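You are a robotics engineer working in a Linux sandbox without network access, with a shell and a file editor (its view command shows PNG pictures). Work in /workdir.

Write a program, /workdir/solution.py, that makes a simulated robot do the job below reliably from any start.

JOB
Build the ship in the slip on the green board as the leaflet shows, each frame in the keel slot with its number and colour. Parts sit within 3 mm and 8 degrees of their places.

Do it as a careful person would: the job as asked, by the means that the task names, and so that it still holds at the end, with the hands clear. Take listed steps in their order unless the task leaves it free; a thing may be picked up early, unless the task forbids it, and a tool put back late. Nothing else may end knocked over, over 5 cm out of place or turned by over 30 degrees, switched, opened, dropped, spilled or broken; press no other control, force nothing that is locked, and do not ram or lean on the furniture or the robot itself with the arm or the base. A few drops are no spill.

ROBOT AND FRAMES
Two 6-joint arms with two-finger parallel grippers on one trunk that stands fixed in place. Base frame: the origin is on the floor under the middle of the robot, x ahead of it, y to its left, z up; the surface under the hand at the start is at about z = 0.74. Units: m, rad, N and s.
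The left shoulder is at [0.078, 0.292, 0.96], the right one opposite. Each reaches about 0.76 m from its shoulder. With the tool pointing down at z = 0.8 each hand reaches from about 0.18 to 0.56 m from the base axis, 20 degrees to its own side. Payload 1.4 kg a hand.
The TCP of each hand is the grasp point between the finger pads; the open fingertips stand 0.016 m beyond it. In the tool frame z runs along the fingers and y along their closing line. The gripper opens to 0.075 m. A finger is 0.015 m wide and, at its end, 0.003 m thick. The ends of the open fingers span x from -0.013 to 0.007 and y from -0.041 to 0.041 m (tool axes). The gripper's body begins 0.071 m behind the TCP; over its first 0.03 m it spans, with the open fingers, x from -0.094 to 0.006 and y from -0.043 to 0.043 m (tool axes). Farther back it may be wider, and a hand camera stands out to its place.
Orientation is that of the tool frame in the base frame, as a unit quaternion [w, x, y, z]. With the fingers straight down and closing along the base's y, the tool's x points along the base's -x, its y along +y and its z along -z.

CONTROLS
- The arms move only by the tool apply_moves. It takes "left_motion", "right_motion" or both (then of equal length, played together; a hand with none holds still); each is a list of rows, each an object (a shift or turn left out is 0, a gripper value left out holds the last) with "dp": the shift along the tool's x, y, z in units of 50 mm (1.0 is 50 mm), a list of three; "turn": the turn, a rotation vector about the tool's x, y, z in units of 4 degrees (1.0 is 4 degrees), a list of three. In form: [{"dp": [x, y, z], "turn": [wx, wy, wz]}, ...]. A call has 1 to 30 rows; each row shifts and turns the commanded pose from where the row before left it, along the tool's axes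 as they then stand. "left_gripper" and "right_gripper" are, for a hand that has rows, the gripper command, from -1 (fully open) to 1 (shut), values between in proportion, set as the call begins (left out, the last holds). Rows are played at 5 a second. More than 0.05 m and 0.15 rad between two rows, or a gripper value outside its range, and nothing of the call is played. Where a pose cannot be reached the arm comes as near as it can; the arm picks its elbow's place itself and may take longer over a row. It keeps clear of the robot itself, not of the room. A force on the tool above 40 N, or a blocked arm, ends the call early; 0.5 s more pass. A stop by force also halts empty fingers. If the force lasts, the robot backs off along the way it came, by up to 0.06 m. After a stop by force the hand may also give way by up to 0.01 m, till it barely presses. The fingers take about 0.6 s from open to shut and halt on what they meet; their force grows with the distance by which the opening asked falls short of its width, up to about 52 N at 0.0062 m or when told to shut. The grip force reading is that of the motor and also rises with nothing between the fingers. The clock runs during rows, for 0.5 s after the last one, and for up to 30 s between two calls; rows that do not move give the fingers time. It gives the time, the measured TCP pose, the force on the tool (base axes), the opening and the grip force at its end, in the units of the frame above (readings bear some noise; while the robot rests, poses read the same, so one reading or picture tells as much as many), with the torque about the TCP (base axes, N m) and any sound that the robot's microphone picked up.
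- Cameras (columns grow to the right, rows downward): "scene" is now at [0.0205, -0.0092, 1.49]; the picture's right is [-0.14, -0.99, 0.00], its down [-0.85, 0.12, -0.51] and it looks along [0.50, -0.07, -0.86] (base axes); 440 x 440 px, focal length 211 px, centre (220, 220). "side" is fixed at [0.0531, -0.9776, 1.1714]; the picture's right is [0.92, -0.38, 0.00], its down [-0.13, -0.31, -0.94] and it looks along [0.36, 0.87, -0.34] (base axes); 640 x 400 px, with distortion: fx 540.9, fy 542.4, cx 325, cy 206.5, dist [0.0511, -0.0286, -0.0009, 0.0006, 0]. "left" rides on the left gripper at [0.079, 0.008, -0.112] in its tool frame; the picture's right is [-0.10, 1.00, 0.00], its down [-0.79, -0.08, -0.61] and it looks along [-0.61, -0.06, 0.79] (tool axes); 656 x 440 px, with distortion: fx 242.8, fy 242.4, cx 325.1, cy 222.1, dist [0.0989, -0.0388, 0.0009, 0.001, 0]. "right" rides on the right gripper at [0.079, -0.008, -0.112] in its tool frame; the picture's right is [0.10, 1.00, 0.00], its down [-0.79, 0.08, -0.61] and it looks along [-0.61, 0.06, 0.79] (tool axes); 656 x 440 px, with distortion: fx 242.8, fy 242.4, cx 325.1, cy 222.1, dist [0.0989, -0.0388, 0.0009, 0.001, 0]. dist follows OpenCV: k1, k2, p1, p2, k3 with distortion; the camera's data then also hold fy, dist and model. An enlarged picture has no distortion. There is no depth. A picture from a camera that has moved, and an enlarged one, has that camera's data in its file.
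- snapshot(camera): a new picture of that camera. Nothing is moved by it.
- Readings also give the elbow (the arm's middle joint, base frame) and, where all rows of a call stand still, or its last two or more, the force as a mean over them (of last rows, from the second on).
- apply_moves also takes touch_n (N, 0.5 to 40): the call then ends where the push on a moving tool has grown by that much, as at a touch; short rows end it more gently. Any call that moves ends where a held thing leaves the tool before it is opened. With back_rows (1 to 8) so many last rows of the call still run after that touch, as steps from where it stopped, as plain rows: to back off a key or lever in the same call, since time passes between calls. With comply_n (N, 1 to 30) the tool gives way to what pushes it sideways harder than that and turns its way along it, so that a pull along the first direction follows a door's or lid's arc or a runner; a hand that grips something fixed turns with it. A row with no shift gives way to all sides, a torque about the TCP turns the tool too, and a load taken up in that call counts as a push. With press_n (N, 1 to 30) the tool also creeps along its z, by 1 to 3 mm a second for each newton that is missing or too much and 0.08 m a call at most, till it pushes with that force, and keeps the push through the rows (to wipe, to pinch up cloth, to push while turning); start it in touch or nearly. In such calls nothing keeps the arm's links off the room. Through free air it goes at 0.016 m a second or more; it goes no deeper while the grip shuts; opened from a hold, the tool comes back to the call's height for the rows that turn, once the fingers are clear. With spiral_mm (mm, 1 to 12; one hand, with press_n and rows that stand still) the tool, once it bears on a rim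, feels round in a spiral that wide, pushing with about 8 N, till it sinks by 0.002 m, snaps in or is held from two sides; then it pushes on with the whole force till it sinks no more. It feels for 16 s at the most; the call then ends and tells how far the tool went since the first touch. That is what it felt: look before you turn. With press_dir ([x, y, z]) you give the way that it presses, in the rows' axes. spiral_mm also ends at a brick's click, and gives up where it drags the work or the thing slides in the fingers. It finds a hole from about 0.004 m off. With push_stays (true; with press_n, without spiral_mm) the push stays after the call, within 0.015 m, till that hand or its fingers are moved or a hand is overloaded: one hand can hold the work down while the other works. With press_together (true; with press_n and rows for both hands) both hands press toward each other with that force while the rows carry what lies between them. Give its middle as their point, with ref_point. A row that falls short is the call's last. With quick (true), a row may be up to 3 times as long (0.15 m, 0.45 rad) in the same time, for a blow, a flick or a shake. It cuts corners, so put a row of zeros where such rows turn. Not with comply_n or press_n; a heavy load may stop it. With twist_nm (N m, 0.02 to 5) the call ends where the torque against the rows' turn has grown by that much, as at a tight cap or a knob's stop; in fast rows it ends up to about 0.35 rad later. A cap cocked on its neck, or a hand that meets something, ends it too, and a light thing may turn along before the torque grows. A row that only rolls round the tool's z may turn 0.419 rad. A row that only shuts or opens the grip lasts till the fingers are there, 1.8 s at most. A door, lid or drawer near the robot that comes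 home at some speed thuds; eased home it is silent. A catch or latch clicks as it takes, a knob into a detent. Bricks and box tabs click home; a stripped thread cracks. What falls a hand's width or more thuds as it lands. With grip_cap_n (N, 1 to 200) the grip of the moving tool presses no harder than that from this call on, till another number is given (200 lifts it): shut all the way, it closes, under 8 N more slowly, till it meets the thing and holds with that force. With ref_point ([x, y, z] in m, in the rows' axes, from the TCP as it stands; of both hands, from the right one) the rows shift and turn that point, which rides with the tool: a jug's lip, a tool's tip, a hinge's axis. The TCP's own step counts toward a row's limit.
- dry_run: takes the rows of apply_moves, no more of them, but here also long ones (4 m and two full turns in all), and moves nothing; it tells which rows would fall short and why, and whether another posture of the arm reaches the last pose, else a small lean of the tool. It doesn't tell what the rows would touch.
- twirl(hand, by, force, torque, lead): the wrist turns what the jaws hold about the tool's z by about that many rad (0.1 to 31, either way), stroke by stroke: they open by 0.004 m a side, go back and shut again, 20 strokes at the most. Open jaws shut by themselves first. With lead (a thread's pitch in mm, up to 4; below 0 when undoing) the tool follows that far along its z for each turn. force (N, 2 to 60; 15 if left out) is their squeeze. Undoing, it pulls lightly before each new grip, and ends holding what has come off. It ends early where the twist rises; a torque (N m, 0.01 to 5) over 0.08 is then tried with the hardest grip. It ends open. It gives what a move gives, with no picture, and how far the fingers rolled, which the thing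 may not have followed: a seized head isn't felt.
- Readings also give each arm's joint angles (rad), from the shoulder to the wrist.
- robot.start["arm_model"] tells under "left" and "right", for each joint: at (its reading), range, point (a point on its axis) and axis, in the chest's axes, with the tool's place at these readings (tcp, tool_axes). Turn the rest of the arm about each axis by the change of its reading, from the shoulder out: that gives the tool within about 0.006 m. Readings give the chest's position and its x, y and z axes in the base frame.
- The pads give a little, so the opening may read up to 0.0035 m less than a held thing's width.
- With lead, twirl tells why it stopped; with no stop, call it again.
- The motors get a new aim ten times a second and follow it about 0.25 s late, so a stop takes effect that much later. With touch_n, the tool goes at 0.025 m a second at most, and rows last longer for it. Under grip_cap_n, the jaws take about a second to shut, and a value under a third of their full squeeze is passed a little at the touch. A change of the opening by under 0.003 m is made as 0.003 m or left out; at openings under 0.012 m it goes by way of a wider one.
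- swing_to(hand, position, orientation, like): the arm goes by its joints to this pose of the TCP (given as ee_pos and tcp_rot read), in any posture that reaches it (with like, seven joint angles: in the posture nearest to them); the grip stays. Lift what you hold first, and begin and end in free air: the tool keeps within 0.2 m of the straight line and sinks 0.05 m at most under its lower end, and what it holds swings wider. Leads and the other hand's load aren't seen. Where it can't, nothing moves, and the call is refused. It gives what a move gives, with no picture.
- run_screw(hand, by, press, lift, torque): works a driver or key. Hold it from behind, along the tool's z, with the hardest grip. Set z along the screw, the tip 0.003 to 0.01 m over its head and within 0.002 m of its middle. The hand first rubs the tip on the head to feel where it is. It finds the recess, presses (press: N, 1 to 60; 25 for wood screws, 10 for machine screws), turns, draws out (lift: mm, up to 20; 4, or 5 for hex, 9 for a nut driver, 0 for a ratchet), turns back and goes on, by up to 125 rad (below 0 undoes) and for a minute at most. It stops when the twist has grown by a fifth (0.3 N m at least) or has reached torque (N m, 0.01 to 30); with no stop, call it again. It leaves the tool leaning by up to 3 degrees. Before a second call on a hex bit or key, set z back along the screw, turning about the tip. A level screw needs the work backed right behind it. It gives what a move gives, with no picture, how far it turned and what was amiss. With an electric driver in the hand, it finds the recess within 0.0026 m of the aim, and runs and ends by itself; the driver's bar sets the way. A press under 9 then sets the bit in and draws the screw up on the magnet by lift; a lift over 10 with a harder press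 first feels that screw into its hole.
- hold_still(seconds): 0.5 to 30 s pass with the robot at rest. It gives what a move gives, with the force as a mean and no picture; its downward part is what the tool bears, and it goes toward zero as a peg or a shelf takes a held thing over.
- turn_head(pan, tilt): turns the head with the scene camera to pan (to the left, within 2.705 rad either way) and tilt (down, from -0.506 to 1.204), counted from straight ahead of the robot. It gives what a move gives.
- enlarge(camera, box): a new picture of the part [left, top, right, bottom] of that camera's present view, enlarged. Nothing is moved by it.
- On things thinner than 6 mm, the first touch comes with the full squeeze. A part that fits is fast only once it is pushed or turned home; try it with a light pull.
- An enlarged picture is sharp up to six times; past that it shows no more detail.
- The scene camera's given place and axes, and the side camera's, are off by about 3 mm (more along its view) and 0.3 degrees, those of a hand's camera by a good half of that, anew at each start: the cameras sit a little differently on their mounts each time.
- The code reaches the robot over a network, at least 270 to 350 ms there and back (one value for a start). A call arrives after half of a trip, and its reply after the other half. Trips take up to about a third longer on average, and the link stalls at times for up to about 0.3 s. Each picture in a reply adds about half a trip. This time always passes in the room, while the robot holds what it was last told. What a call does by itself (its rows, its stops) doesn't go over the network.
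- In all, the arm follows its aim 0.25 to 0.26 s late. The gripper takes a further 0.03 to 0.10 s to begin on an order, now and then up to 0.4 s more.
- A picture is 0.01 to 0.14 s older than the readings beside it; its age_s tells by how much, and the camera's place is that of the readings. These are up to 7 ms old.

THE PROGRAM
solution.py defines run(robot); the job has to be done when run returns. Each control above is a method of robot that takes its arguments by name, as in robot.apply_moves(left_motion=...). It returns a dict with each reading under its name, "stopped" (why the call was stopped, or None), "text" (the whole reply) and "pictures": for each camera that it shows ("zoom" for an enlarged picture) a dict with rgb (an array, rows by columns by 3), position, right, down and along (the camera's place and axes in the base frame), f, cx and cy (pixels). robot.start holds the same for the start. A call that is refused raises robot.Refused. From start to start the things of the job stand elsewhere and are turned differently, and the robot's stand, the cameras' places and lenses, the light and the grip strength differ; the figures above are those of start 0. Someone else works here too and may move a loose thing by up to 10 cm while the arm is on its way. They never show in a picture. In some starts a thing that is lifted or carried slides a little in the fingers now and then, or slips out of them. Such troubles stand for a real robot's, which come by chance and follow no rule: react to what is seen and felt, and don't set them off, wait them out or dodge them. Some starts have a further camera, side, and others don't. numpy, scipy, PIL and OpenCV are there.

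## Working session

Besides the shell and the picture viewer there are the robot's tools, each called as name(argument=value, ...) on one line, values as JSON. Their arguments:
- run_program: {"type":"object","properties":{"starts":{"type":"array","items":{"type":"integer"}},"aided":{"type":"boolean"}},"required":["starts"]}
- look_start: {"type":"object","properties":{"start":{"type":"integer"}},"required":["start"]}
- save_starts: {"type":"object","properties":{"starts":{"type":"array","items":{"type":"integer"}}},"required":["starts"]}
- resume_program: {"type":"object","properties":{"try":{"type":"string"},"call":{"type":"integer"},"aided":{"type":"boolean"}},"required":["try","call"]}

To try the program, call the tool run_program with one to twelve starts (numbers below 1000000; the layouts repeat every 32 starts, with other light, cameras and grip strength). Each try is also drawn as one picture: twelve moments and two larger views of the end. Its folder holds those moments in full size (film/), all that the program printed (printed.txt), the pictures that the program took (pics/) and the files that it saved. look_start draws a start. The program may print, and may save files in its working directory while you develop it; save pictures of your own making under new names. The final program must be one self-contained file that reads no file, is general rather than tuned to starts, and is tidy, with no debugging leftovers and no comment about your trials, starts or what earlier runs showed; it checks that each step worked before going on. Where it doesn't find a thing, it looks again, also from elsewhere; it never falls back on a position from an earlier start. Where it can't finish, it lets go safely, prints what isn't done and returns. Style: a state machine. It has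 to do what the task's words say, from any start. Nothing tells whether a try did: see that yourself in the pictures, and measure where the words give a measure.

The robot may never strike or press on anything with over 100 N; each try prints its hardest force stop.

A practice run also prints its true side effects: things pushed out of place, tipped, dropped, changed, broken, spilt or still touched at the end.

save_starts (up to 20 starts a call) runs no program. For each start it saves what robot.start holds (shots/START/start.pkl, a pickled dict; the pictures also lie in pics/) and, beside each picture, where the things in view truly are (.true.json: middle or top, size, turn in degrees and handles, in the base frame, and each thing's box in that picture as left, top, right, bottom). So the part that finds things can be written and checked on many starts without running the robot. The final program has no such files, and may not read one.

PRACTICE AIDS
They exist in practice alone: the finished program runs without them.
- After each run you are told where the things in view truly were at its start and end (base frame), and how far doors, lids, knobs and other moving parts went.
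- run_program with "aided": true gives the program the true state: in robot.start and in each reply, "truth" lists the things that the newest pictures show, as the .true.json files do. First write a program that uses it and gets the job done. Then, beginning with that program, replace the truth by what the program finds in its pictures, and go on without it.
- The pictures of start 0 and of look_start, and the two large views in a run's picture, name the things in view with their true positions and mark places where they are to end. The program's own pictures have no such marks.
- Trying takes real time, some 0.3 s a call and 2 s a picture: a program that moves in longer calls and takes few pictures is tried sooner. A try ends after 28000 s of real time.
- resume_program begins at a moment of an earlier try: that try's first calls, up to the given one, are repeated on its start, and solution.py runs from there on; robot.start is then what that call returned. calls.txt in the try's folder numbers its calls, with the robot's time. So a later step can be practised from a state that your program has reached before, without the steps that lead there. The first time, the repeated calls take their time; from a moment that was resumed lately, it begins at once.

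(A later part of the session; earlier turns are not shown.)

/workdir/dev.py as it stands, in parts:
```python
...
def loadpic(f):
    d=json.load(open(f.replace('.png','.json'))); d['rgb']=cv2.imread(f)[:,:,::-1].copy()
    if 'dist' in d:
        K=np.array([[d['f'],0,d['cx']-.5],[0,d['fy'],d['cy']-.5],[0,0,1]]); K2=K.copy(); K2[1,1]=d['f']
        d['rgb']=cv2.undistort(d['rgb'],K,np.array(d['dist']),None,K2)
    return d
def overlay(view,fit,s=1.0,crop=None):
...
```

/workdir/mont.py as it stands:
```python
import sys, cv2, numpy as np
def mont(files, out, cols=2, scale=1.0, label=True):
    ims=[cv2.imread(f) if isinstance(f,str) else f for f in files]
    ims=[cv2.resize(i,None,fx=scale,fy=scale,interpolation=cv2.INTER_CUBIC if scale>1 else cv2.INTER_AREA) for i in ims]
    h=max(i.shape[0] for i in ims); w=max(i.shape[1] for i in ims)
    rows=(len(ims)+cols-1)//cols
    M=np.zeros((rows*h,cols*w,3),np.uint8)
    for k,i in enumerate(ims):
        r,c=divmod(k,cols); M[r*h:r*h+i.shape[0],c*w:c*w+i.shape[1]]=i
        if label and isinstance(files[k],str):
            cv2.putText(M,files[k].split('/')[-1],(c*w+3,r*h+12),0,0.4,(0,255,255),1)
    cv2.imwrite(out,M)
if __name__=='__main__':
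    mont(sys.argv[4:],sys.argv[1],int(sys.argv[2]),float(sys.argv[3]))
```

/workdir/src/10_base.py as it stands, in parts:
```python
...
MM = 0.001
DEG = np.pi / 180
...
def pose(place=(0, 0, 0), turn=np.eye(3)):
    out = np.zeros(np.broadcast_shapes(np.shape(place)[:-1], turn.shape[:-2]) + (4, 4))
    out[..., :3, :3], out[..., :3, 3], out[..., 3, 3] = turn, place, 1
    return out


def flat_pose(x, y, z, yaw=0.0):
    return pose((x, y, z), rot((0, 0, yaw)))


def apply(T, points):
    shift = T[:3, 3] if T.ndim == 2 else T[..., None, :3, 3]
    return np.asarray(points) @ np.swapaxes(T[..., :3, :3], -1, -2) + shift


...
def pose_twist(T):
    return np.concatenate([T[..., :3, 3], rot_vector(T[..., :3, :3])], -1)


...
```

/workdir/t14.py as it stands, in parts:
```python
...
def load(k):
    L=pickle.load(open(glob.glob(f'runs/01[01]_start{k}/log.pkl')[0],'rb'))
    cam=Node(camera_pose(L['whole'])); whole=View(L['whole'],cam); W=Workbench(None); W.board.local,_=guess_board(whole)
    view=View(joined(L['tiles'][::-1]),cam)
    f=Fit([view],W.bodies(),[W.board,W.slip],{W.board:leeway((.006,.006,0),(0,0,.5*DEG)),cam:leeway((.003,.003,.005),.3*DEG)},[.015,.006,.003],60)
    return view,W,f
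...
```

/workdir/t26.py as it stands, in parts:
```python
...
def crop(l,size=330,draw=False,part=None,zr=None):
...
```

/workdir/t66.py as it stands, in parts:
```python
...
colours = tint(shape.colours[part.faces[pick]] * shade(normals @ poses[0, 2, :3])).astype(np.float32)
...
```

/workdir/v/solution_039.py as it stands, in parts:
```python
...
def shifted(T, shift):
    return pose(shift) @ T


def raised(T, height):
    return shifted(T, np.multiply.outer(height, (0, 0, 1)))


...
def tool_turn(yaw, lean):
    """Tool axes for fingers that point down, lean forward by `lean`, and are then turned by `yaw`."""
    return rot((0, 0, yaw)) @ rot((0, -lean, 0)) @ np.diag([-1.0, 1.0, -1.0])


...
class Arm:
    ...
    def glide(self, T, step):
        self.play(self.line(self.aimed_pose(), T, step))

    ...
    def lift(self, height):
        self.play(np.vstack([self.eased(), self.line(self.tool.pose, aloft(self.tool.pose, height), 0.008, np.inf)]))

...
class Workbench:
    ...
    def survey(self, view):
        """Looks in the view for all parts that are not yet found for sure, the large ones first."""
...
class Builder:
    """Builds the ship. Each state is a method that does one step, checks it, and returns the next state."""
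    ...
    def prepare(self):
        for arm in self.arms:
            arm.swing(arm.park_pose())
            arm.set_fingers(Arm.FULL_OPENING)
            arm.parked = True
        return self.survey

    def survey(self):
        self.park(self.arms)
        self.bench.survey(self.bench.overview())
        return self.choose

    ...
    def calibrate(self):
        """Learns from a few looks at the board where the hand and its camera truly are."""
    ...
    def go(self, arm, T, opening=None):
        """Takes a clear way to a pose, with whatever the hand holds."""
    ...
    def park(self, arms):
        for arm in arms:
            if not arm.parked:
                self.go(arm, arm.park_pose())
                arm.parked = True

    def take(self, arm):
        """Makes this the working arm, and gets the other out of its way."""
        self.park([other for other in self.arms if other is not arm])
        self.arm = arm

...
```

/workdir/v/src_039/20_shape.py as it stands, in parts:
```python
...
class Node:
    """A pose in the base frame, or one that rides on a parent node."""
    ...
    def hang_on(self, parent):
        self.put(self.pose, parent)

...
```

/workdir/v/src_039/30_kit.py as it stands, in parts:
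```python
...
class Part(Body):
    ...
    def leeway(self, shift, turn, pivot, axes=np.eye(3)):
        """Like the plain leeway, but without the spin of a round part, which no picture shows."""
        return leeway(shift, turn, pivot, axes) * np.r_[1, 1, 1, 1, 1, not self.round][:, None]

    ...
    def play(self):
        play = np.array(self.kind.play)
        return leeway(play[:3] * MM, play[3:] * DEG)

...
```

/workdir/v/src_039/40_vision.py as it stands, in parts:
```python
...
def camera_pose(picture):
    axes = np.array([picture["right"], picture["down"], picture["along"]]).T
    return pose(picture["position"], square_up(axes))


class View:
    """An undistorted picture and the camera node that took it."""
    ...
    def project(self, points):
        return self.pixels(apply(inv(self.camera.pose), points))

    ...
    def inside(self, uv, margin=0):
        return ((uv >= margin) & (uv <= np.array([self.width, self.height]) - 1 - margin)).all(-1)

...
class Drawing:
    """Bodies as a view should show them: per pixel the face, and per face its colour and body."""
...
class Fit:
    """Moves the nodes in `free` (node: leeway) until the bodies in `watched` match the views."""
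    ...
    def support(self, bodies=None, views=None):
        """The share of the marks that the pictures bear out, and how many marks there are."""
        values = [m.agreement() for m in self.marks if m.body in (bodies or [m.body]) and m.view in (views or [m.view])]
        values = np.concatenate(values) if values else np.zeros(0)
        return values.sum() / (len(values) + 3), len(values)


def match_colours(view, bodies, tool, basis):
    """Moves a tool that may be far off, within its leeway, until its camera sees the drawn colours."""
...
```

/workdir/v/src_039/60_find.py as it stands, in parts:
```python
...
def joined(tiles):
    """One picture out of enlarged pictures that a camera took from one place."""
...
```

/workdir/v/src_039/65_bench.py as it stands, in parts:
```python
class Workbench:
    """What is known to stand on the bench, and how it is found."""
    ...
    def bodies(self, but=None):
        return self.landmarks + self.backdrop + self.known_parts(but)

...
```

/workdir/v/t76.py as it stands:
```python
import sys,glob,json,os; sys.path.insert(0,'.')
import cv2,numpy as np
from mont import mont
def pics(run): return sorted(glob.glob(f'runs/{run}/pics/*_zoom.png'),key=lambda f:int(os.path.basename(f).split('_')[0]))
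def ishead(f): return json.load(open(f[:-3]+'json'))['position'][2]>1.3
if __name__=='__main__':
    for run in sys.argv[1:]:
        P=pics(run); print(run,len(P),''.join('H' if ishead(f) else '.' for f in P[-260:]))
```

View /workdir/v/m.png

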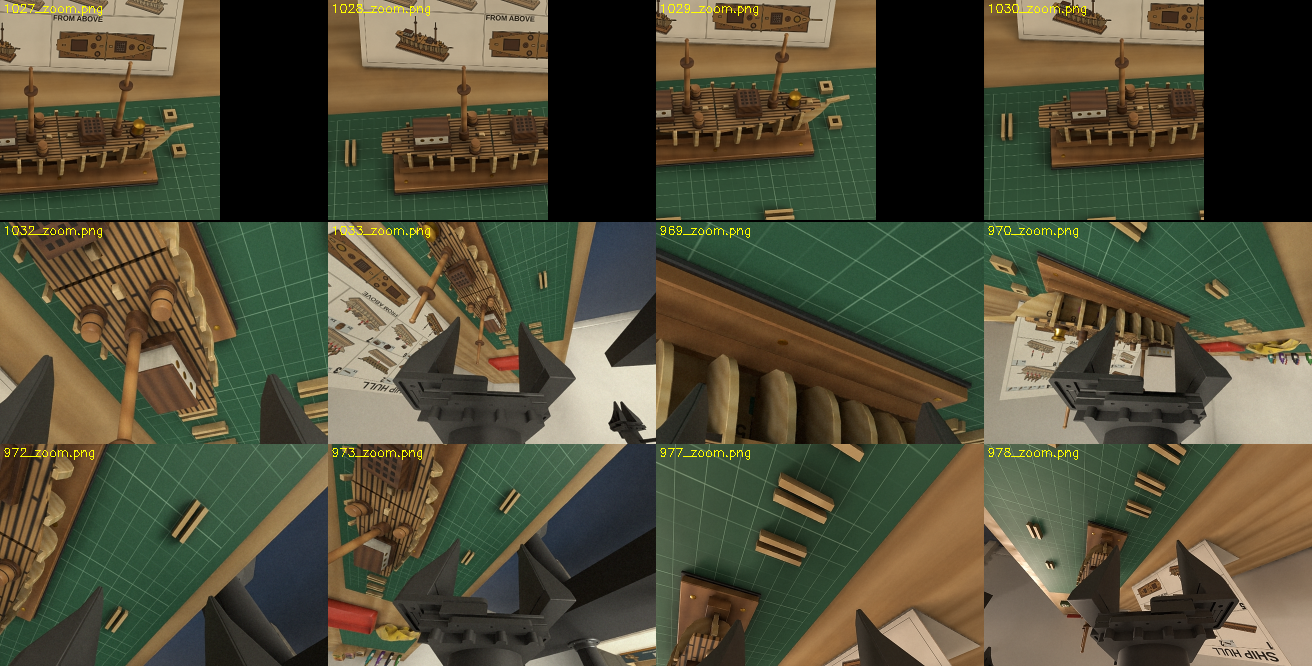

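```bash
cd /workdir && cat > v/t77.py <<'EOF'
# fit the finished ship to the last head pictures of a clean run
import sys; sys.path.insert(0,'.'); sys.path.insert(0,'v')
from dev import *
from t76 import pics,ishead
def ship(O):
    W=Workbench(None); W.board.local=flat_pose(*O,0.745)
    for p in W.parts: p.hang_on(p.host); p.local=p.seat; p.seated=True; p.merit=2
    return W
def headfit(run,O,n=7):
    W=ship(O); F=[f for f in pics(run)[-n:]]; assert all(map(ishead,F))
    D=[loadpic(f) for f in F]; cam=Node(camera_pose(D[0])); V=[View(d,cam) for d in D]; keel=W.parts[0]
    Fit(V[:2],W.bodies(),[W.board,W.slip],{cam:leeway((0.003,0.003,0.005),0.3*DEG),W.slip:leeway((0.004,0.004,0),(0,0,1*DEG))},[0.015,0.006,0.003],100)
    fit=Fit(V[:2],W.bodies(),W.landmarks+W.parts,{cam:leeway(0.001,0.1*DEG),W.slip:leeway((0.001,0.001,0),(0,0,.3*DEG)),keel:keel.play()},[0.004,0.002,0.0015],60)
    return W,cam,V,fit
if __name__=='__main__':
    W,cam,V,fit=headfit('039_start107',(0.52,-0.085)); print([ (p.name,np.round(fit.support([p]),2)) for p in W.landmarks[:0]+W.parts[10:]])
    keel=W.parts[0]
    for k,p in enumerate(W.parts[:11:-1]):
        v=V[k] if k<3 else V[3]
        for rep in range(3):
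            p.local=p.seat; keel.local=keel.seat
            f=Fit([v],W.bodies(),W.landmarks+W.parts,{cam: leeway(0.0005, 0.03 * DEG), keel: keel.play(), p: p.leeway(0.0003, 2 * DEG, np.zeros(3))},[0.012, 0.003, 0.0015], 80)
            print(p.name,np.round(f.support([p]),2),end=' ')
        print()
        if p.name=='near cask': a=overlay(v,f,3,(120,160,380,360))
    b=cv2.imread('runs/039_start107/pics/1032_zoom.png')
    mont([a,cv2.resize(b[:400,100:500],None,fx=1.5,fy=1.5)],'v/m.png',2,1)
EOF
OMP_NUM_THREADS=1 python3 v/t77.py
```

```text
[('aft deck', array([ 0.61, 56.  ])), ('fore deck', array([ 0.48, 48.  ])), ('deckhouse', array([ 0.61, 25.  ])), ('grating', array([ 0.19, 14.  ])), ('far cask', array([0.2, 2. ])), ('near cask', array([0.17, 2.  ])), ('capstan', array([0.5, 3. ])), ('aft mast', array([0.45, 6.  ])), ('fore mast', array([ 0.53, 10.  ]))]
fore mast [ 0.57 10.  ] fore mast [ 0.53 11.  ] fore mast [ 0.53 10.  ] 
aft mast [0. 0.] aft mast [0. 0.] aft mast [0. 0.] 
capstan [0. 0.] capstan [0. 0.] capstan [0. 0.] 
near cask [ 0.17 30.  ] near cask [ 0.24 25.  ] near cask [ 0.26 30.  ] 
far cask [ 0.42 28.  ] far cask [ 0.46 27.  ] far cask [ 0.47 33.  ] 
grating [  0.91 105.  ] grating [  0.91 103.  ] grating [  0.91 101.  ] 
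deckhouse [  0.77 118.  ] deckhouse [  0.8 117. ] deckhouse [  0.77 118.  ] 
```

View /workdir/v/m.png

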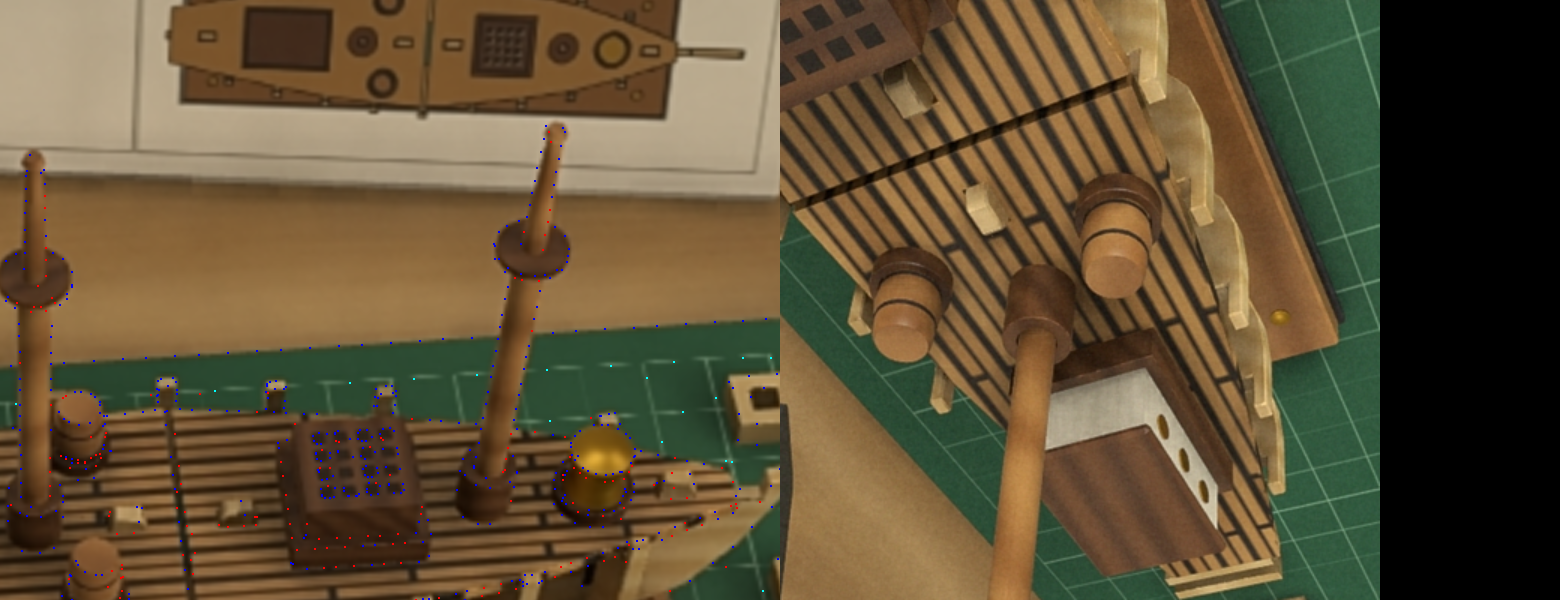

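```bash
cd /workdir && sed -n 1,32p src/30_kit.py; grep -n -A12 "def cask_shape" src/30_kit.py;  grep -n -A22 "def deck_shape\|def aft_deck_shape" src/30_kit.py | head -60; sed -n 1,104p src/20_shape.py; grep -h "SWAY\|head |" runs/038_start*/log.txt | grep -B1 "SWAY .* cask" | grep -o "\(near\|far\) cask [0-9.]*/[0-9]*" | sort | tr '\n' ';'
```

```text
# ----------------------------------------------------------------------------- the kit
# Sizes are in mm. Every part has the axes that it has in the finished ship: x across it,
# y towards the stern, z up. The board's origin lies on its top, under the middle of the slip.

GREEN, BENCH, RUBBER, STEEL = (68, 122, 92), (200, 165, 112), (58, 58, 60), (75, 75, 75)
PLY, BLOCK, BEECH = (214, 186, 140), (190, 160, 115), (196, 146, 98)
PLANK, WALNUT, SPAR = (168, 130, 86), (122, 88, 68), (165, 115, 72)
ROOF, WHITE, HOOP = (135, 100, 78), (215, 215, 210), (45, 40, 35)
BRASS, DULL_BRASS, UNKNOWN = (215, 175, 55), (135, 120, 25), (0, 0, 0)
BANDS = {1: (185, 50, 50), 2: (235, 125, 45), 3: (240, 205, 65), 4: (70, 160, 75), 5: (55, 150, 160),
         6: (55, 85, 175), 7: (125, 68, 160), 8: (232, 140, 185), 9: (55, 55, 58)}
FRAME_WIDTH = {1: 58, 2: 71, 3: 80, 4: 86, 5: 90, 6: 83, 7: 75, 8: 64, 9: 46}
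FRAME_FULLNESS = {1: 0, 2: 0.15, 3: 0.42, 4: 0.68, 5: 1, 6: 0.91, 7: 0.66, 8: 0.43, 9: 0.35}
BOARD_X, BOARD_Y, BOARD_THICK, GRID = (-205, 125), (-430, 430), 5, 20
RACKS = [(-100, 262 + 46 * k) for k in range(4)] + [(40, 216 + 46 * k) for k in range(5)]
KEEL_STAND, KEEL_BLOCKS = (-140, 5), [(-140, -77.5), (-140, 87.5)]
MAST_STANDS = [(15, -192), (85, -192)]
GROOVE_FLOOR, KEEL_TOP, DECK_LEVEL, DECK_TOP = 14, 61.3, 61.8, 4


def rectangle(half_x, half_y, y=0):
    return [(-half_x, y - half_y), (half_x, y - half_y), (half_x, y + half_y), (-half_x, y + half_y)]


def mirrored(half):
    return half + [(-a, b) for a, b in half[::-1]]


def slot_y(number):
    return 150 - 30 * number


126:def cask_shape():
127-    lower = [(0, 0), (5.68, 0), (6.22, 1), (6.7, 5.05), (6.8, 6.25)]
128-    profile = lower + [(7.23, 10)] + [(r, 20 - z) for r, z in lower[::-1]]
129-    return Shape().lathe(profile, [SPAR] * 3 + [HOOP, SPAR, SPAR, HOOP, SPAR, SPAR, BEECH]).done()
130-
131-
132-def capstan_shape():
133-    profile = [(0, 0), (7.4, 0), (8.33, 1), (8.33, 5.7), (6.74, 9), (6.16, 14.9), (8.57, 17), (8.57, 19.85), (0, 22)]
134-    return Shape(shiny=True).lathe(profile, [DULL_BRASS] * 7 + [BRASS]).done()
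135-
136-
137-def mast_shape():
138-    profile = [(0, 0), (2.94, 0), (3.87, 1.5), (4, 95.4), (9.08, 98.8), (9.08, 100.8), (2.69, 100.8), (2.11, 137.8),
89:def deck_shape(side, holes, hatch_y, hatch_half, socket_y, rings):
90-    shape = Shape().prism(mirrored(side), 2, 0, DECK_TOP, PLANK, [rectangle(2.76, 5.3, y) for y in holes])
91-    shape.prism(rectangle(18.45, hatch_half + 3.05, hatch_y), 2, DECK_TOP, 12.9, WALNUT,
92-                [rectangle(15.4, hatch_half, hatch_y)])
93-    for centre, inner, outer, top in [((0, socket_y), 4.25, 7.46, 19.9)] + rings:
94-        shape.lathe([(outer, DECK_TOP), (outer, top), (inner, top), (inner, DECK_TOP)], WALNUT, centre)
95-    return shape.done()
96-
97-
98-def fore_deck_shape():
99-    side = [(39, 74), (35.4, 45), (31.5, 15), (26, -15), (17, -45), (5.7, -76.5)]
100-    return deck_shape(side, (60, -60), 29, 15.4, -7, [((0, -37), 8.95, 10.9, 8.9)])
101-
102-
103:def aft_deck_shape():
104-    side = [(16.7, 78.5), (23.8, 41), (29.6, 11), (34, -19), (37.1, -49), (39, -78)]
105-    return deck_shape(side, (56, -64), 7, 23.4, -39, [((x, -53), 6.9, 8.85, 8.9) for x in (-25, 25)])
106-
107-
108-def block(levels):
109-    """Rings for a lofted block, from rows of its half width, half length and height."""
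110-    return [[(x, y, z) for x, y in rectangle(half_x, half_y)] for half_x, half_y, z in levels]
111-
112-
113-def house_shape():
114-    walls = [(14.1, 22, 0), (15.1, 23, 1), (15.1, 23, 25.9)]
115-    roof = [(16.1, 24, 26), (17.1, 25, 27), (17.1, 25, 28), (16.1, 24, 29)]
116-    return Shape().loft(block(walls + roof), [WHITE] * 2 + [ROOF] * 4).done()
117-
118-
119-def grating_shape():
120-    shape = Shape().loft(block([(14.1, 14.1, 0), (15.1, 15.1, 1), (15.1, 15.1, 20.9)]), WALNUT)
121-    for centre in itertools.product((-9, -3, 3, 9), repeat=2):
122-        shape.prism(np.add(rectangle(1.85, 1.85), centre), 2, 20.9, 21, HOOP)
123-    return shape.done()
124-
125-

# ----------------------------------------------------------------------------- shapes

class Shape:
    """A coloured polygon model, given in mm, with the edges that a picture can show."""

    def __init__(self, shiny=False):
        self.shiny = shiny                  # it mirrors what is around it, so its colours tell little
        self.loops, self.normals, self.colours = [], [], []
        self.edge_rows = []
        self.lines = np.zeros((0, 2, 3))

    def face(self, loops, normal, colour):
        self.loops.append([np.asarray(loop, float) * MM for loop in loops])
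        self.normals.append(unit(np.asarray(normal, float)))
        self.colours.append(colour)

    def edge(self, a, b, normal_a, normal_b, painted=False):
        """A blunt edge between faces of one colour shows only where it is the outline."""
        blunt = not painted and np.dot(unit(normal_a), unit(normal_b)) > 0.85
        self.edge_rows.append(np.r_[a * MM, b * MM, normal_a, normal_b, blunt])

    def prism(self, outline, axis, low, high, colour, holes=()):
        """An outline with holes, in the other two axes, drawn out along `axis`."""
        across = [k for k in range(3) if k != axis]
        along = np.eye(3)[axis]
        rings = []
        for index, ring in enumerate([outline, *holes]):
            ring = np.asarray(ring, float)
            nxt = np.roll(ring, -1, 0)
            if (np.sum(ring[:, 0] * nxt[:, 1] - ring[:, 1] * nxt[:, 0]) > 0) != (index == 0):
                ring = ring[::-1]
            step = unit(np.roll(ring, -1, 0) - ring)
            points, normals = np.zeros((2, len(ring), 3))
            points[:, across] = ring
            normals[:, across] = np.c_[step[:, 1], -step[:, 0]]
            rings.append(points)
            for k, normal in enumerate(normals):
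                a, b = points[k], points[(k + 1) % len(ring)]
                quad = [a + low * along, b + low * along, b + high * along, a + high * along]
                self.face([quad], normal, colour)
                self.edge(quad[0], quad[1], normal, -along)
                self.edge(quad[3], quad[2], normal, along)
                self.edge(quad[0], quad[3], normal, normals[k - 1])
        self.face([ring + low * along for ring in rings], -along, colour)
        self.face([ring + high * along for ring in rings], along, colour)
        return self

    def box(self, xs, ys, zs, colour):
        return self.prism(list(zip(np.take(xs, [0, 1, 1, 0]), np.take(ys, [0, 0, 1, 1]))), 2, *zs, colour)

    def loft(self, rings, colours):
        """A body through a row of convex rings that have equally many corners."""
        rings, colours = np.asarray(rings, float), np.broadcast_to(colours, (len(rings) - 1, 3))
        centres = rings.mean(1)
        ahead = np.roll(rings, -1, 1)
        normals = unit(np.cross(ahead[1:] - rings[:-1], rings[1:] - ahead[:-1]))
        normals *= np.sign(np.sum(normals * (rings[:-1] - centres[:-1, None]), 2, keepdims=True))
        caps = unit(centres[[0, -1]] - centres[[1, -2]]) * (0, 0, 1)
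        for ring, cap, colour in zip(rings[[0, -1]], caps, colours[[0, -1]]):
            self.face([ring], cap, colour)
        for j, k in np.ndindex(normals.shape[:2]):
            self.face([[rings[j, k], ahead[j, k], ahead[j + 1, k], rings[j + 1, k]]], normals[j, k], colours[j])
            self.edge(rings[j, k], rings[j + 1, k], normals[j, k], normals[j, k - 1])
            self.edge(rings[j, k], ahead[j, k], normals[j, k], normals[j - 1, k] if j else caps[0])
        return self

    def lathe(self, profile, colours, centre=(0, 0), sides=24):
        """An upright round body; the (radius, height) profile runs outward, up, and inward."""
        profile = np.asarray(profile, float)
        if not isinstance(colours, list):
            colours = [colours] * (len(profile) - 1)
        angles = np.arange(sides + 1) * 2 * np.pi / sides
        middles = angles[:-1] + np.pi / sides
        rings = [np.c_[centre[0] + r * np.cos(angles), centre[1] + r * np.sin(angles), np.full(sides + 1, z)]
                 for r, z in profile]
        normals = [np.c_[dz * np.cos(middles), dz * np.sin(middles), np.full(sides, -dr)]
                   for dr, dz in unit(np.diff(profile, axis=0))]
        for j, colour in enumerate(colours):
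            low, high, normal = rings[j], rings[j + 1], normals[j]
            level = profile[j, 1] == profile[j + 1, 1]
            if level:
                self.face([rings[i][:-1] for i in (j, j + 1) if profile[i, 0] > 0], normal[0], colour)
            for k in range(sides):
                if not level:
                    self.face([[low[k], low[k + 1], high[k + 1], high[k]]], normal[k], colour)
                    self.edge(low[k], high[k], normal[k], normal[k - 1])
                if profile[j, 0] > 0:
                    self.edge(low[k], low[k + 1], normal[k], normals[j - 1][k], colour != colours[j - 1])
        return self

    def done(self):
        self.points = np.vstack([loop for face in self.loops for loop in face])
        sizes = [[len(loop) for loop in face] for face in self.loops]
        self.first = np.cumsum([0] + [sum(size) for size in sizes])
        self.cuts = [np.cumsum(size)[:-1] for size in sizes]
        self.normals = np.array(self.normals)
        self.colours = np.array(self.colours, float)
        self.edges = np.array(self.edge_rows)
        self.low, self.high = self.points.min(0), self.points.max(0)
        self.corners = np.array(list(itertools.product(*zip(self.low, self.high))))
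        self.middle = (self.low + self.high) / 2
        return self

far cask 0.49/22;far cask 0.51/40;far cask 0.52/49;far cask 0.58/43;far cask 0.64/27;far cask 0.67/27;far cask 0.67/37;far cask 0.70/41;far cask 0.72/36;far cask 0.76/45;near cask 0.31/28;near cask 0.34/28;near cask 0.39/30;near cask 0.39/32;near cask 0.43/30;near cask 0.43/33;near cask 0.51/31;near cask 0.57/22;near cask 0.57/36;near cask 0.62/33;
```

```bash
cd /workdir && grep -h -A3 "look_closer" runs/03[5-8]_start*/log.txt | grep -o "| [a-z]* *[a-z]* [0-9.]*/[0-9]* [^|]*$" | cut -c1-90 | grep cask; cat > v/t78.py <<'EOF'
import sys; sys.path.insert(0,'.'); sys.path.insert(0,'v')
from t77 import *
run='039_start107'; W=ship((0.52,-0.085)); keel=W.parts[0]
D=[loadpic(f'runs/{run}/pics/{n}_zoom.png') for n in (1032,1033)]
tool=Node(camera_pose(D[0])); cam=Node(pose(),tool); V=[View(d,cam) for d in D]
match_colours(V[1],W.bodies(),tool,leeway(0.015,4*DEG))
f=Fit(V[1:],W.bodies(),W.landmarks+W.parts,{tool:leeway(0.004,1*DEG)},[0.01,0.004,0.002],100); print(f.support())
out=[]
for p in W.parts[14:16]:
  for rep in range(2):
    p.local=p.seat
    f=Fit(V,W.bodies(),W.landmarks+W.parts,{tool:leeway(0.001,.3*DEG),keel:keel.play(),p:p.leeway(0.001,4*DEG,np.zeros(3))},[0.008,0.003,0.0015],40)
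    print(p.name,f.support(),f.support([p],V[:1]),pose_twist(inv(p.seat)@p.local)*1000, V[0].gain)
out.append(overlay(V[0],f,3,(140,90,400,290)))
d=Drawing(V[0],W.bodies()); im=np.clip(d.colours[d.face]*V[0].gain,0,255).astype(np.uint8)[:,:,::-1]
out.append(cv2.resize(im[90:290,140:400],None,fx=3,fy=3))
mont(out,'v/m.png',2,1)
EOF
OMP_NUM_THREADS=1 python3 v/t78.py
```

```text
| near cask 0.58/50 [0.6 0.9 0.2][ 2.5 -1.7  0. ]
| near cask 0.55/69 [ 0.5 -0.2 -1.3][-2.3 -1.7  0. ]
| near cask 0.49/54 [ 0.1 -0.6 -0.2][ 5.3  0.1 -0. ]
| near cask 0.52/74 [-2.3 -2.4  1.4][2.1 7.2 0. ]
| near cask 0.76/98 [0.1 0.  0. ][ 0.4 -0.2  0. ]
| near cask 0.76/101 [-0.  -0.1 -0. ][-0.3  0.5  0. ]
| near cask 0.81/106 [0.  0.3 0.3][ 0.7 -0.3  0. ]
| near cask 0.73/100 [-0.2 -0.1  0.1][-0.5  0.6  0. ]
| near cask 0.83/108 [-0.2  0.2  0.3][-0.1  0.5  0. ]
| near cask 0.79/98 [-0.1 -0.1  0.2][-0.4  1.   0. ]
| near cask 0.70/117 [0.5 0.3 0.1][ 1.2 -1.3  0. ]
| near cask 0.54/105 [-0.2 -0.3  0. ][-0.8 -0.6  0. ]
| near cask 0.56/97 [-0.6 -1.1  1. ][-1.2 -0.8 -0. ]
| near cask 0.66/99 [ 0.1 -0.1  0.1][0.2 0.1 0. ]
(np.float64(0.5711693069231352), 1435)
far cask (np.float64(0.597541407857346), 2954) (np.float64(0.477992069938387), 105) [ 0.24 -0.16  0.2  -9.03 -3.97 -0.  ] [0.75 0.73 0.72]
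far cask (np.float64(0.5976815455639828), 2944) (np.float64(0.5089776927806001), 111) [  0.11  -0.15   0.17 -10.81   1.17   0.  ] [0.75 0.73 0.72]
near cask (np.float64(0.6014538190996805), 2958) (np.float64(0.33519704261668826), 96) [ 0.54 -0.26  0.15  0.24 -1.11  0.  ] [0.75 0.73 0.72]
near cask (np.float64(0.6057137343343074), 2944) (np.float64(0.33140053296277444), 98) [ 0.57 -0.33  0.15 -3.92 -2.8   0.  ] [0.75 0.73 0.72]
```

View /workdir/v/m.png

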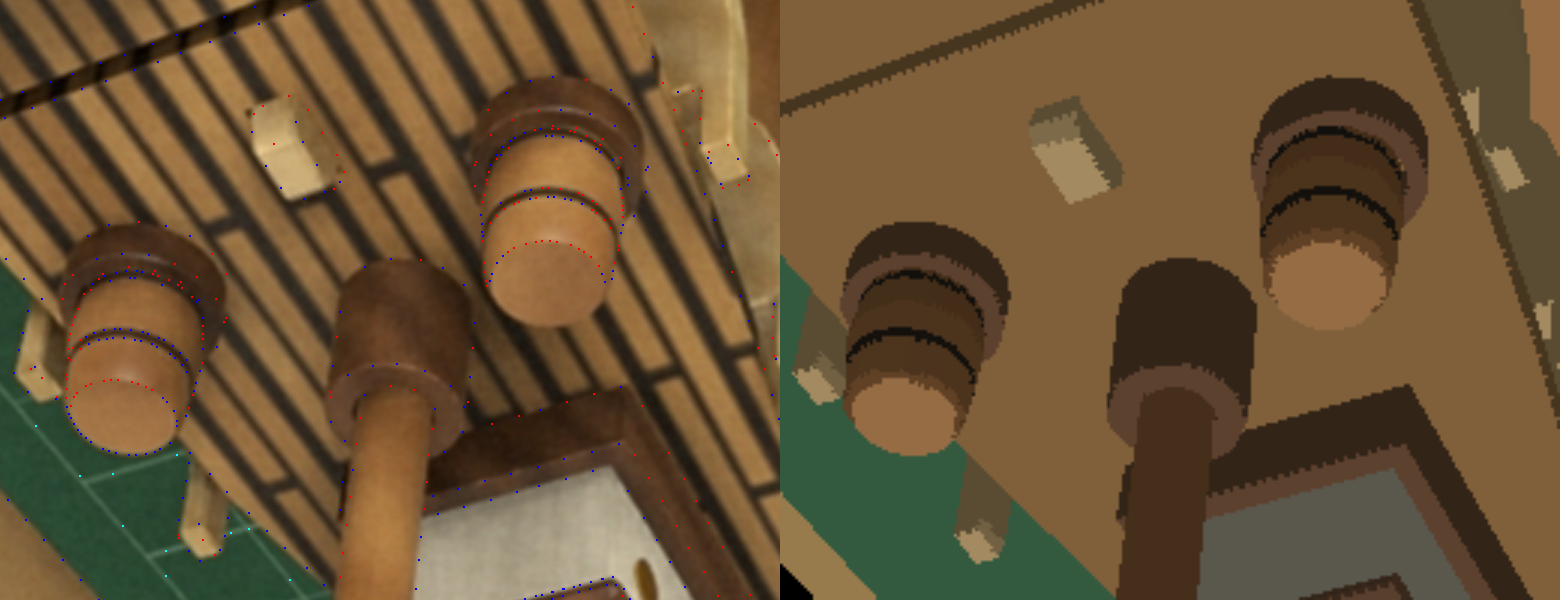

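```bash
cd /workdir && cat > v/t79.py <<'EOF'
# measure the finished ship (slip, keel cant, masts, casks) in the last head close-ups of clean runs
import sys; sys.path.insert(0,'.'); sys.path.insert(0,'v')
from t77 import *
def origin(k):
    B,P=pickle.load(open(f'v/surv{k%32}.pkl','rb')); return np.round(B[:2,3]/0.005)*0.005
ims=[]
for run in sys.argv[1:]:
    k=int(run.split('start')[1]); O=origin(k); W=ship(O); keel=W.parts[0]
    H=[f for f in pics(run) if ishead(f)]; D=[loadpic(f) for f in H[-22:]]
    def shows(d,p):
        v=View(d,Node(camera_pose(d))); return v.inside(v.project(apply(p.pose,p.shape.corners)),2).all() and v.inside(v.project(apply(p.host.pose,p.host.shape.corners)),-15).all()
    aft=[d for d in D if shows(d,W.parts[-2])][-1]; fore=[d for d in D if shows(d,W.parts[-1])][-1]
    cam=Node(camera_pose(aft)); V=[View(d,cam) for d in (aft,fore)]
    Fit(V,W.bodies(),W.landmarks,{cam:leeway((0.003,0.003,0.005),0.3*DEG),W.slip:leeway((0.003,0.003,0),(0,0,.7*DEG))},[0.015,0.006,0.003],200)
    Fit(V,W.bodies(),W.landmarks+W.parts[:14],{cam:leeway(0.001,0.1*DEG),W.slip:leeway((0.001,0.001,0),(0,0,.3*DEG)),keel:keel.play()},[0.004,0.002,0.0015],60)
    free={p:p.leeway(0.0004,2*DEG,np.zeros(3)) for p in W.parts[14:]}
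    fit=Fit(V,W.bodies(),W.landmarks+W.parts,{cam:leeway(0.0003,0.03*DEG),**free},[0.008,0.003,0.0015],200)
    t=pose_twist(W.slip.local)
    print(run,'O',O,'slip %.1f %.1f mm %.1f deg'%(t[0]/MM,t[1]/MM,t[5]/DEG),'cant %.1f'%(pose_twist(inv(keel.seat)@keel.local)[4]/DEG),
      *['| %s %.1f/%.1f mm %.1f deg (%.2f)'%(p.name,norm(p.middle-apply(p.host.pose@p.seat,p.shape.middle))/MM,norm(p.middle-apply(p.final_pose,p.shape.middle))/MM,np.degrees(np.arccos(min(p.pose[2,2],1))),fit.support([p])[0]) for p in W.parts[14:]],flush=True)
    c=np.rint(V[0].project(apply(W.slip.pose,(0,0,0.09)))).astype(int)
    from PIL import Image
    j=joined([aft,fore]); v=View(j,cam); c=np.rint(v.project(apply(W.slip.pose,(0,-0.015,0.1)))).astype(int)
    im=np.array(Image.fromarray(j['rgb']).crop((c[0]-240,c[1]-150,c[0]+240,c[1]+150)))[:,:,::-1].copy(); cv2.putText(im,str(k),(5,20),0,.7,(0,255,255),2); ims.append(im)
mont(ims,'v/m.png',3,1.1)
EOF
OMP_NUM_THREADS=1 python3 v/t79.py $(for s in 216 107 99 81 83 84 85 86 90 91 93 94; do echo 039_start$s; done)
```

```text
039_start216 O [ 0.42 -0.03] slip -0.2 0.2 mm -0.0 deg cant 0.3 | far cask 0.5/0.4 mm 0.2 deg (0.71) | near cask 0.3/0.5 mm 1.5 deg (0.56) | capstan 0.2/0.7 mm 0.5 deg (0.48) | aft mast 0.8/0.8 mm 0.5 deg (0.81) | fore mast 0.5/0.5 mm 0.1 deg (0.80)
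039_start107 O [ 0.52 -0.09] slip 0.2 0.2 mm -0.1 deg cant -0.0 | far cask 0.1/0.1 mm 0.3 deg (0.46) | near cask 0.2/0.2 mm 0.6 deg (0.24) | capstan 0.3/0.3 mm 1.0 deg (0.62) | aft mast 0.3/0.3 mm 0.2 deg (0.67) | fore mast 0.3/0.2 mm 0.1 deg (0.72)
039_start99 O [ 0.52 -0.09] slip 0.3 0.2 mm 0.1 deg cant -0.3 | far cask 0.3/0.5 mm 0.2 deg (0.51) | near cask 0.3/0.3 mm 0.8 deg (0.33) | capstan 0.2/0.5 mm 0.7 deg (0.54) | aft mast 0.8/0.4 mm 0.3 deg (0.79) | fore mast 0.6/0.3 mm 0.1 deg (0.80)
039_start81 O [ 0.52 -0.18] slip 0.1 0.2 mm 0.1 deg cant 0.1 | far cask 0.3/0.4 mm 0.8 deg (0.57) | near cask 0.3/0.5 mm 0.7 deg (0.55) | capstan 0.1/0.3 mm 0.4 deg (0.41) | aft mast 0.1/0.4 mm 0.2 deg (0.85) | fore mast 0.2/0.1 mm 0.0 deg (0.83)
039_start83 O [ 0.47 -0.18] slip 0.2 0.2 mm 0.1 deg cant 0.1 | far cask 0.2/0.7 mm 1.6 deg (0.69) | near cask 0.5/0.4 mm 1.7 deg (0.61) | capstan 0.2/0.7 mm 0.2 deg (0.57) | aft mast 0.3/0.8 mm 0.2 deg (0.82) | fore mast 0.4/0.8 mm 0.2 deg (0.81)
039_start84 O [0.52 0.01] slip 0.3 0.3 mm 0.1 deg cant 0.3 | far cask 0.4/0.3 mm 0.7 deg (0.61) | near cask 0.6/0.2 mm 0.9 deg (0.54) | capstan 0.1/0.7 mm 0.6 deg (0.54) | aft mast 0.3/0.5 mm 0.1 deg (0.85) | fore mast 0.6/0.4 mm 0.2 deg (0.83)
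039_start85 O [ 0.53 -0.14] slip -3.1 0.9 mm -1.2 deg cant 0.3 | far cask 0.1/0.8 mm 1.7 deg (0.78) | near cask 0.4/0.5 mm 1.3 deg (0.74) | capstan 0.1/0.8 mm 0.6 deg (0.59) | aft mast 0.3/0.8 mm 0.1 deg (0.92) | fore mast 0.5/1.0 mm 0.3 deg (0.89)
039_start86 O [ 0.53 -0.09] slip -0.1 -0.1 mm 0.1 deg cant -0.2 | far cask 0.0/0.3 mm 0.2 deg (0.58) | near cask 0.2/0.2 mm 0.9 deg (0.36) | capstan 0.1/0.4 mm 0.5 deg (0.60) | aft mast 0.2/0.5 mm 0.4 deg (0.79) | fore mast 0.4/0.4 mm 0.1 deg (0.85)
039_start90 O [ 0.53 -0.04] slip 0.1 0.1 mm 0.1 deg cant -0.2 | far cask 0.2/0.4 mm 0.3 deg (0.71) | near cask 0.3/0.2 mm 0.9 deg (0.46) | capstan 0.3/0.5 mm 0.6 deg (0.52) | aft mast 0.4/0.4 mm 0.1 deg (0.84) | fore mast 0.3/0.4 mm 0.1 deg (0.84)
039_start91 O [ 0.47 -0.09] slip 0.2 0.2 mm 0.1 deg cant 0.1 | far cask 0.5/0.5 mm 2.2 deg (0.64) | near cask 0.6/0.2 mm 2.4 deg (0.46) | capstan 0.4/0.7 mm 1.0 deg (0.65) | aft mast 0.6/0.8 mm 0.3 deg (0.76) | fore mast 0.2/0.6 mm 0.2 deg (0.75)
039_start93 O [0.47 0.01] slip 0.1 0.2 mm 0.1 deg cant 0.1 | far cask 0.5/0.5 mm 1.3 deg (0.51) | near cask 0.3/0.3 mm 2.1 deg (0.41) | capstan 0.2/0.2 mm 0.5 deg (0.67) | aft mast 0.5/0.5 mm 0.2 deg (0.81) | fore mast 0.1/0.4 mm 0.2 deg (0.80)
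039_start94 O [0.52 0.01] slip 0.2 0.3 mm 0.0 deg cant 0.3 | far cask 0.5/0.8 mm 1.4 deg (0.69) | near cask 0.4/0.4 mm 1.6 deg (0.63) | capstan 0.2/0.8 mm 1.3 deg (0.60) | aft mast 0.3/0.9 mm 0.4 deg (0.89) | fore mast 0.1/1.0 mm 0.4 deg (0.85)
```

View /workdir/v/m.png

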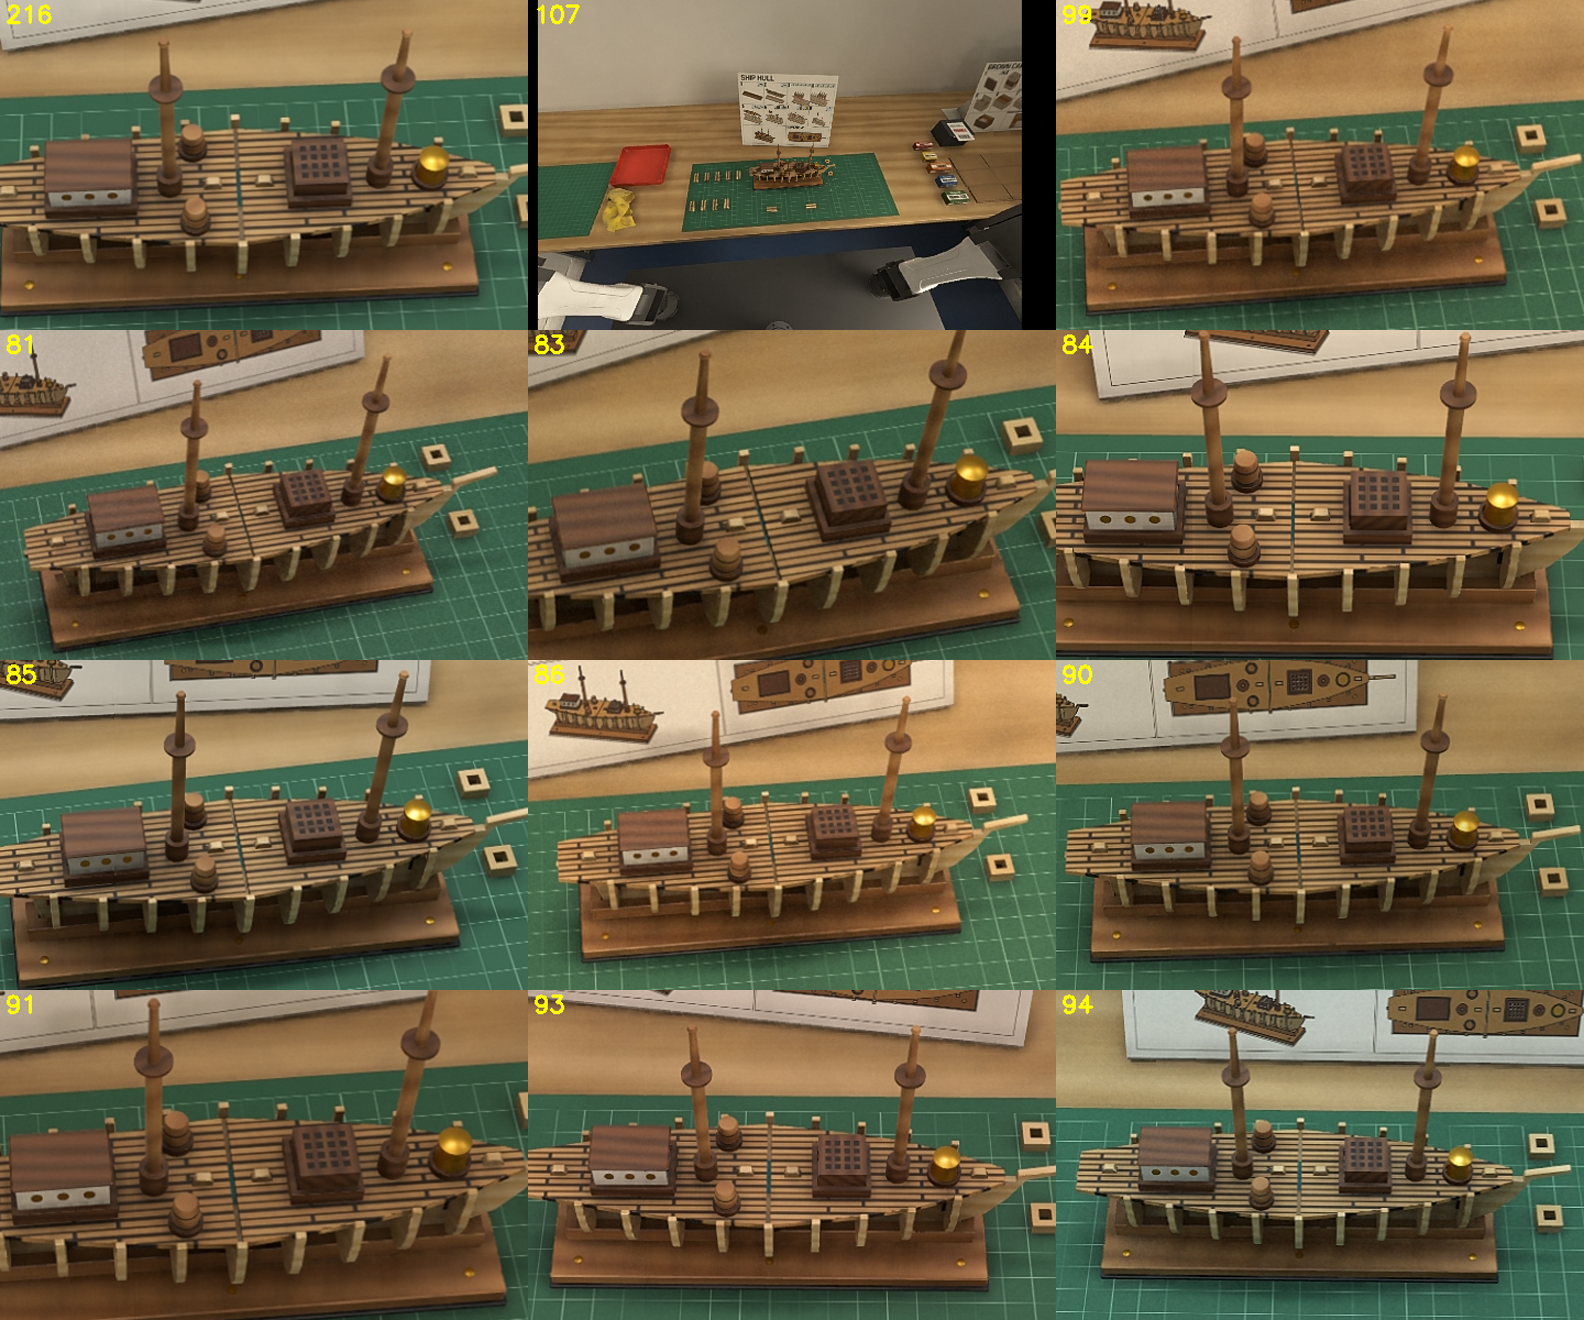

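```bash
cd /workdir; grep -n -A8 "def slip_shape" src/30_kit.py; cat > v/push.py <<'EOF'


def run(robot):
    B = Builder(robot); B.prepare(); B.survey()
    arm = B.arms[1]; B.take(arm); B.calibrate()
    O = B.bench.slip.pose
    T = pose(apply(O, (-0.062, -0.11, 0.021)), tool_turn(0, 20 * DEG))
    B.go(arm, raised(T, 0.06), 0.0); arm.glide(T, 0.003); arm.glide(shifted(T, (0.05, 0, 0)), 0.003); arm.glide(shifted(T, (0.03, 0, 0)), 0.003); arm.lift(0.08)
    B.park(B.arms)
EOF
./build.sh v/push.py
```

```text
48:def slip_shape():
49-    shape = Shape().prism(rectangle(41.4, 149.5), 2, 0, 5, RUBBER).prism(rectangle(40, 148), 2, 5, 13.1, BEECH)
50-    return shape.prism(rectangle(11.5, 138.9), 2, 13.1, 27.7, BEECH, [rectangle(2.65, 130.4)]).done()
51-
52-
53-def stands_shape():
54-    shape = Shape()
55-    for sides in (np.array([2.9, 7.9]), np.array([-7.9, -2.9])):
56-        for x, y in RACKS:
2263 solution.py
```

run_program(starts=[0], aided=true)

```text
start 0: the program ran to its end; ended at 74 s after 28 calls; force stops 0; side effects: none; picture: runs/040_start0/film.png
truly, at the start (base frame, m): plywood keel middle [0.33, -0.096, 0.783], turned -90.0 degrees; number one frame middle [0.37, 0.269, 0.773], turned -90.0 degrees; number two frame middle [0.51, 0.223, 0.773], turned -90.0 degrees; number three frame middle [0.37, 0.177, 0.773], turned -90.0 degrees; number four frame middle [0.51, 0.315, 0.773], turned -90.0 degrees; number five frame middle [0.37, 0.315, 0.773], turned -90.0 degrees; number six frame middle [0.51, 0.177, 0.773], turned -90.0 degrees; number seven frame middle [0.37, 0.223, 0.773], turned -90.0 degrees; number eight frame middle [0.51, 0.269, 0.773], turned -90.0 degrees; number nine frame middle [0.51, 0.131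, 0.773], turned -90.0 degrees; aft deck middle [0.57, -0.399, 0.755], turned 16.0 degrees; fore deck middle [0.43, -0.398, 0.755], turned -90.0 degrees; white deckhouse middle [0.275, -0.192, 0.759], turned -112.0 degrees; cargo grating middle [0.391, -0.271, 0.755], turned 133.0 degrees; brass capstan middle [0.452, -0.504, 0.756], turned -150.0 degrees; water cask middle [0.4, 0.13, 0.755], turned 150.0 degrees
truly, at the end (base frame, m): plywood keel middle [0.33, -0.096, 0.783], turned -90.0 degrees; number one frame middle [0.37, 0.269, 0.773], turned -90.0 degrees; number two frame middle [0.51, 0.223, 0.773], turned -90.0 degrees; number three frame middle [0.37, 0.177, 0.773], turned -90.0 degrees; number four frame middle [0.51, 0.315, 0.773], turned -90.0 degrees; number five frame middle [0.37, 0.315, 0.773], turned -90.0 degrees; number six frame middle [0.51, 0.177, 0.773], turned -90.0 degrees; number seven frame middle [0.37, 0.223, 0.773], turned -90.0 degrees; number eight frame middle [0.51, 0.269, 0.773], turned -90.0 degrees; number nine frame middle [0.51, 0.131, 0.773], turned -90.0 degrees; aft deck middle [0.57, -0.399, 0.755], turned 16.0 degrees; fore deck middle [0.43, -0.398, 0.755], turned -90.0 degrees; white deckhouse middle [0.275, -0.192, 0.759], turned -112.0 degrees; cargo grating middle [0.391, -0.271, 0.755], turned 133.0 degrees; brass capstan middle [0.452, -0.504, 0.756], turned -150.0 degrees; water cask middle [0.4, 0.13, 0.755], turned 150.0 degrees
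```

```bash
cd /workdir && cp v/solution_039.py solution.py; python3 - <<'EOF'
import cv2,glob
f=sorted(glob.glob('runs/040*/film.png'))[0]; im=cv2.imread(f); print(f,im.shape)
cv2.imwrite('v/m.png',cv2.resize(im[720:880,200:480],None,fx=5,fy=5,interpolation=cv2.INTER_CUBIC))
EOF
```

```text
runs/040_start0/film.png (1000, 1280, 3)
```

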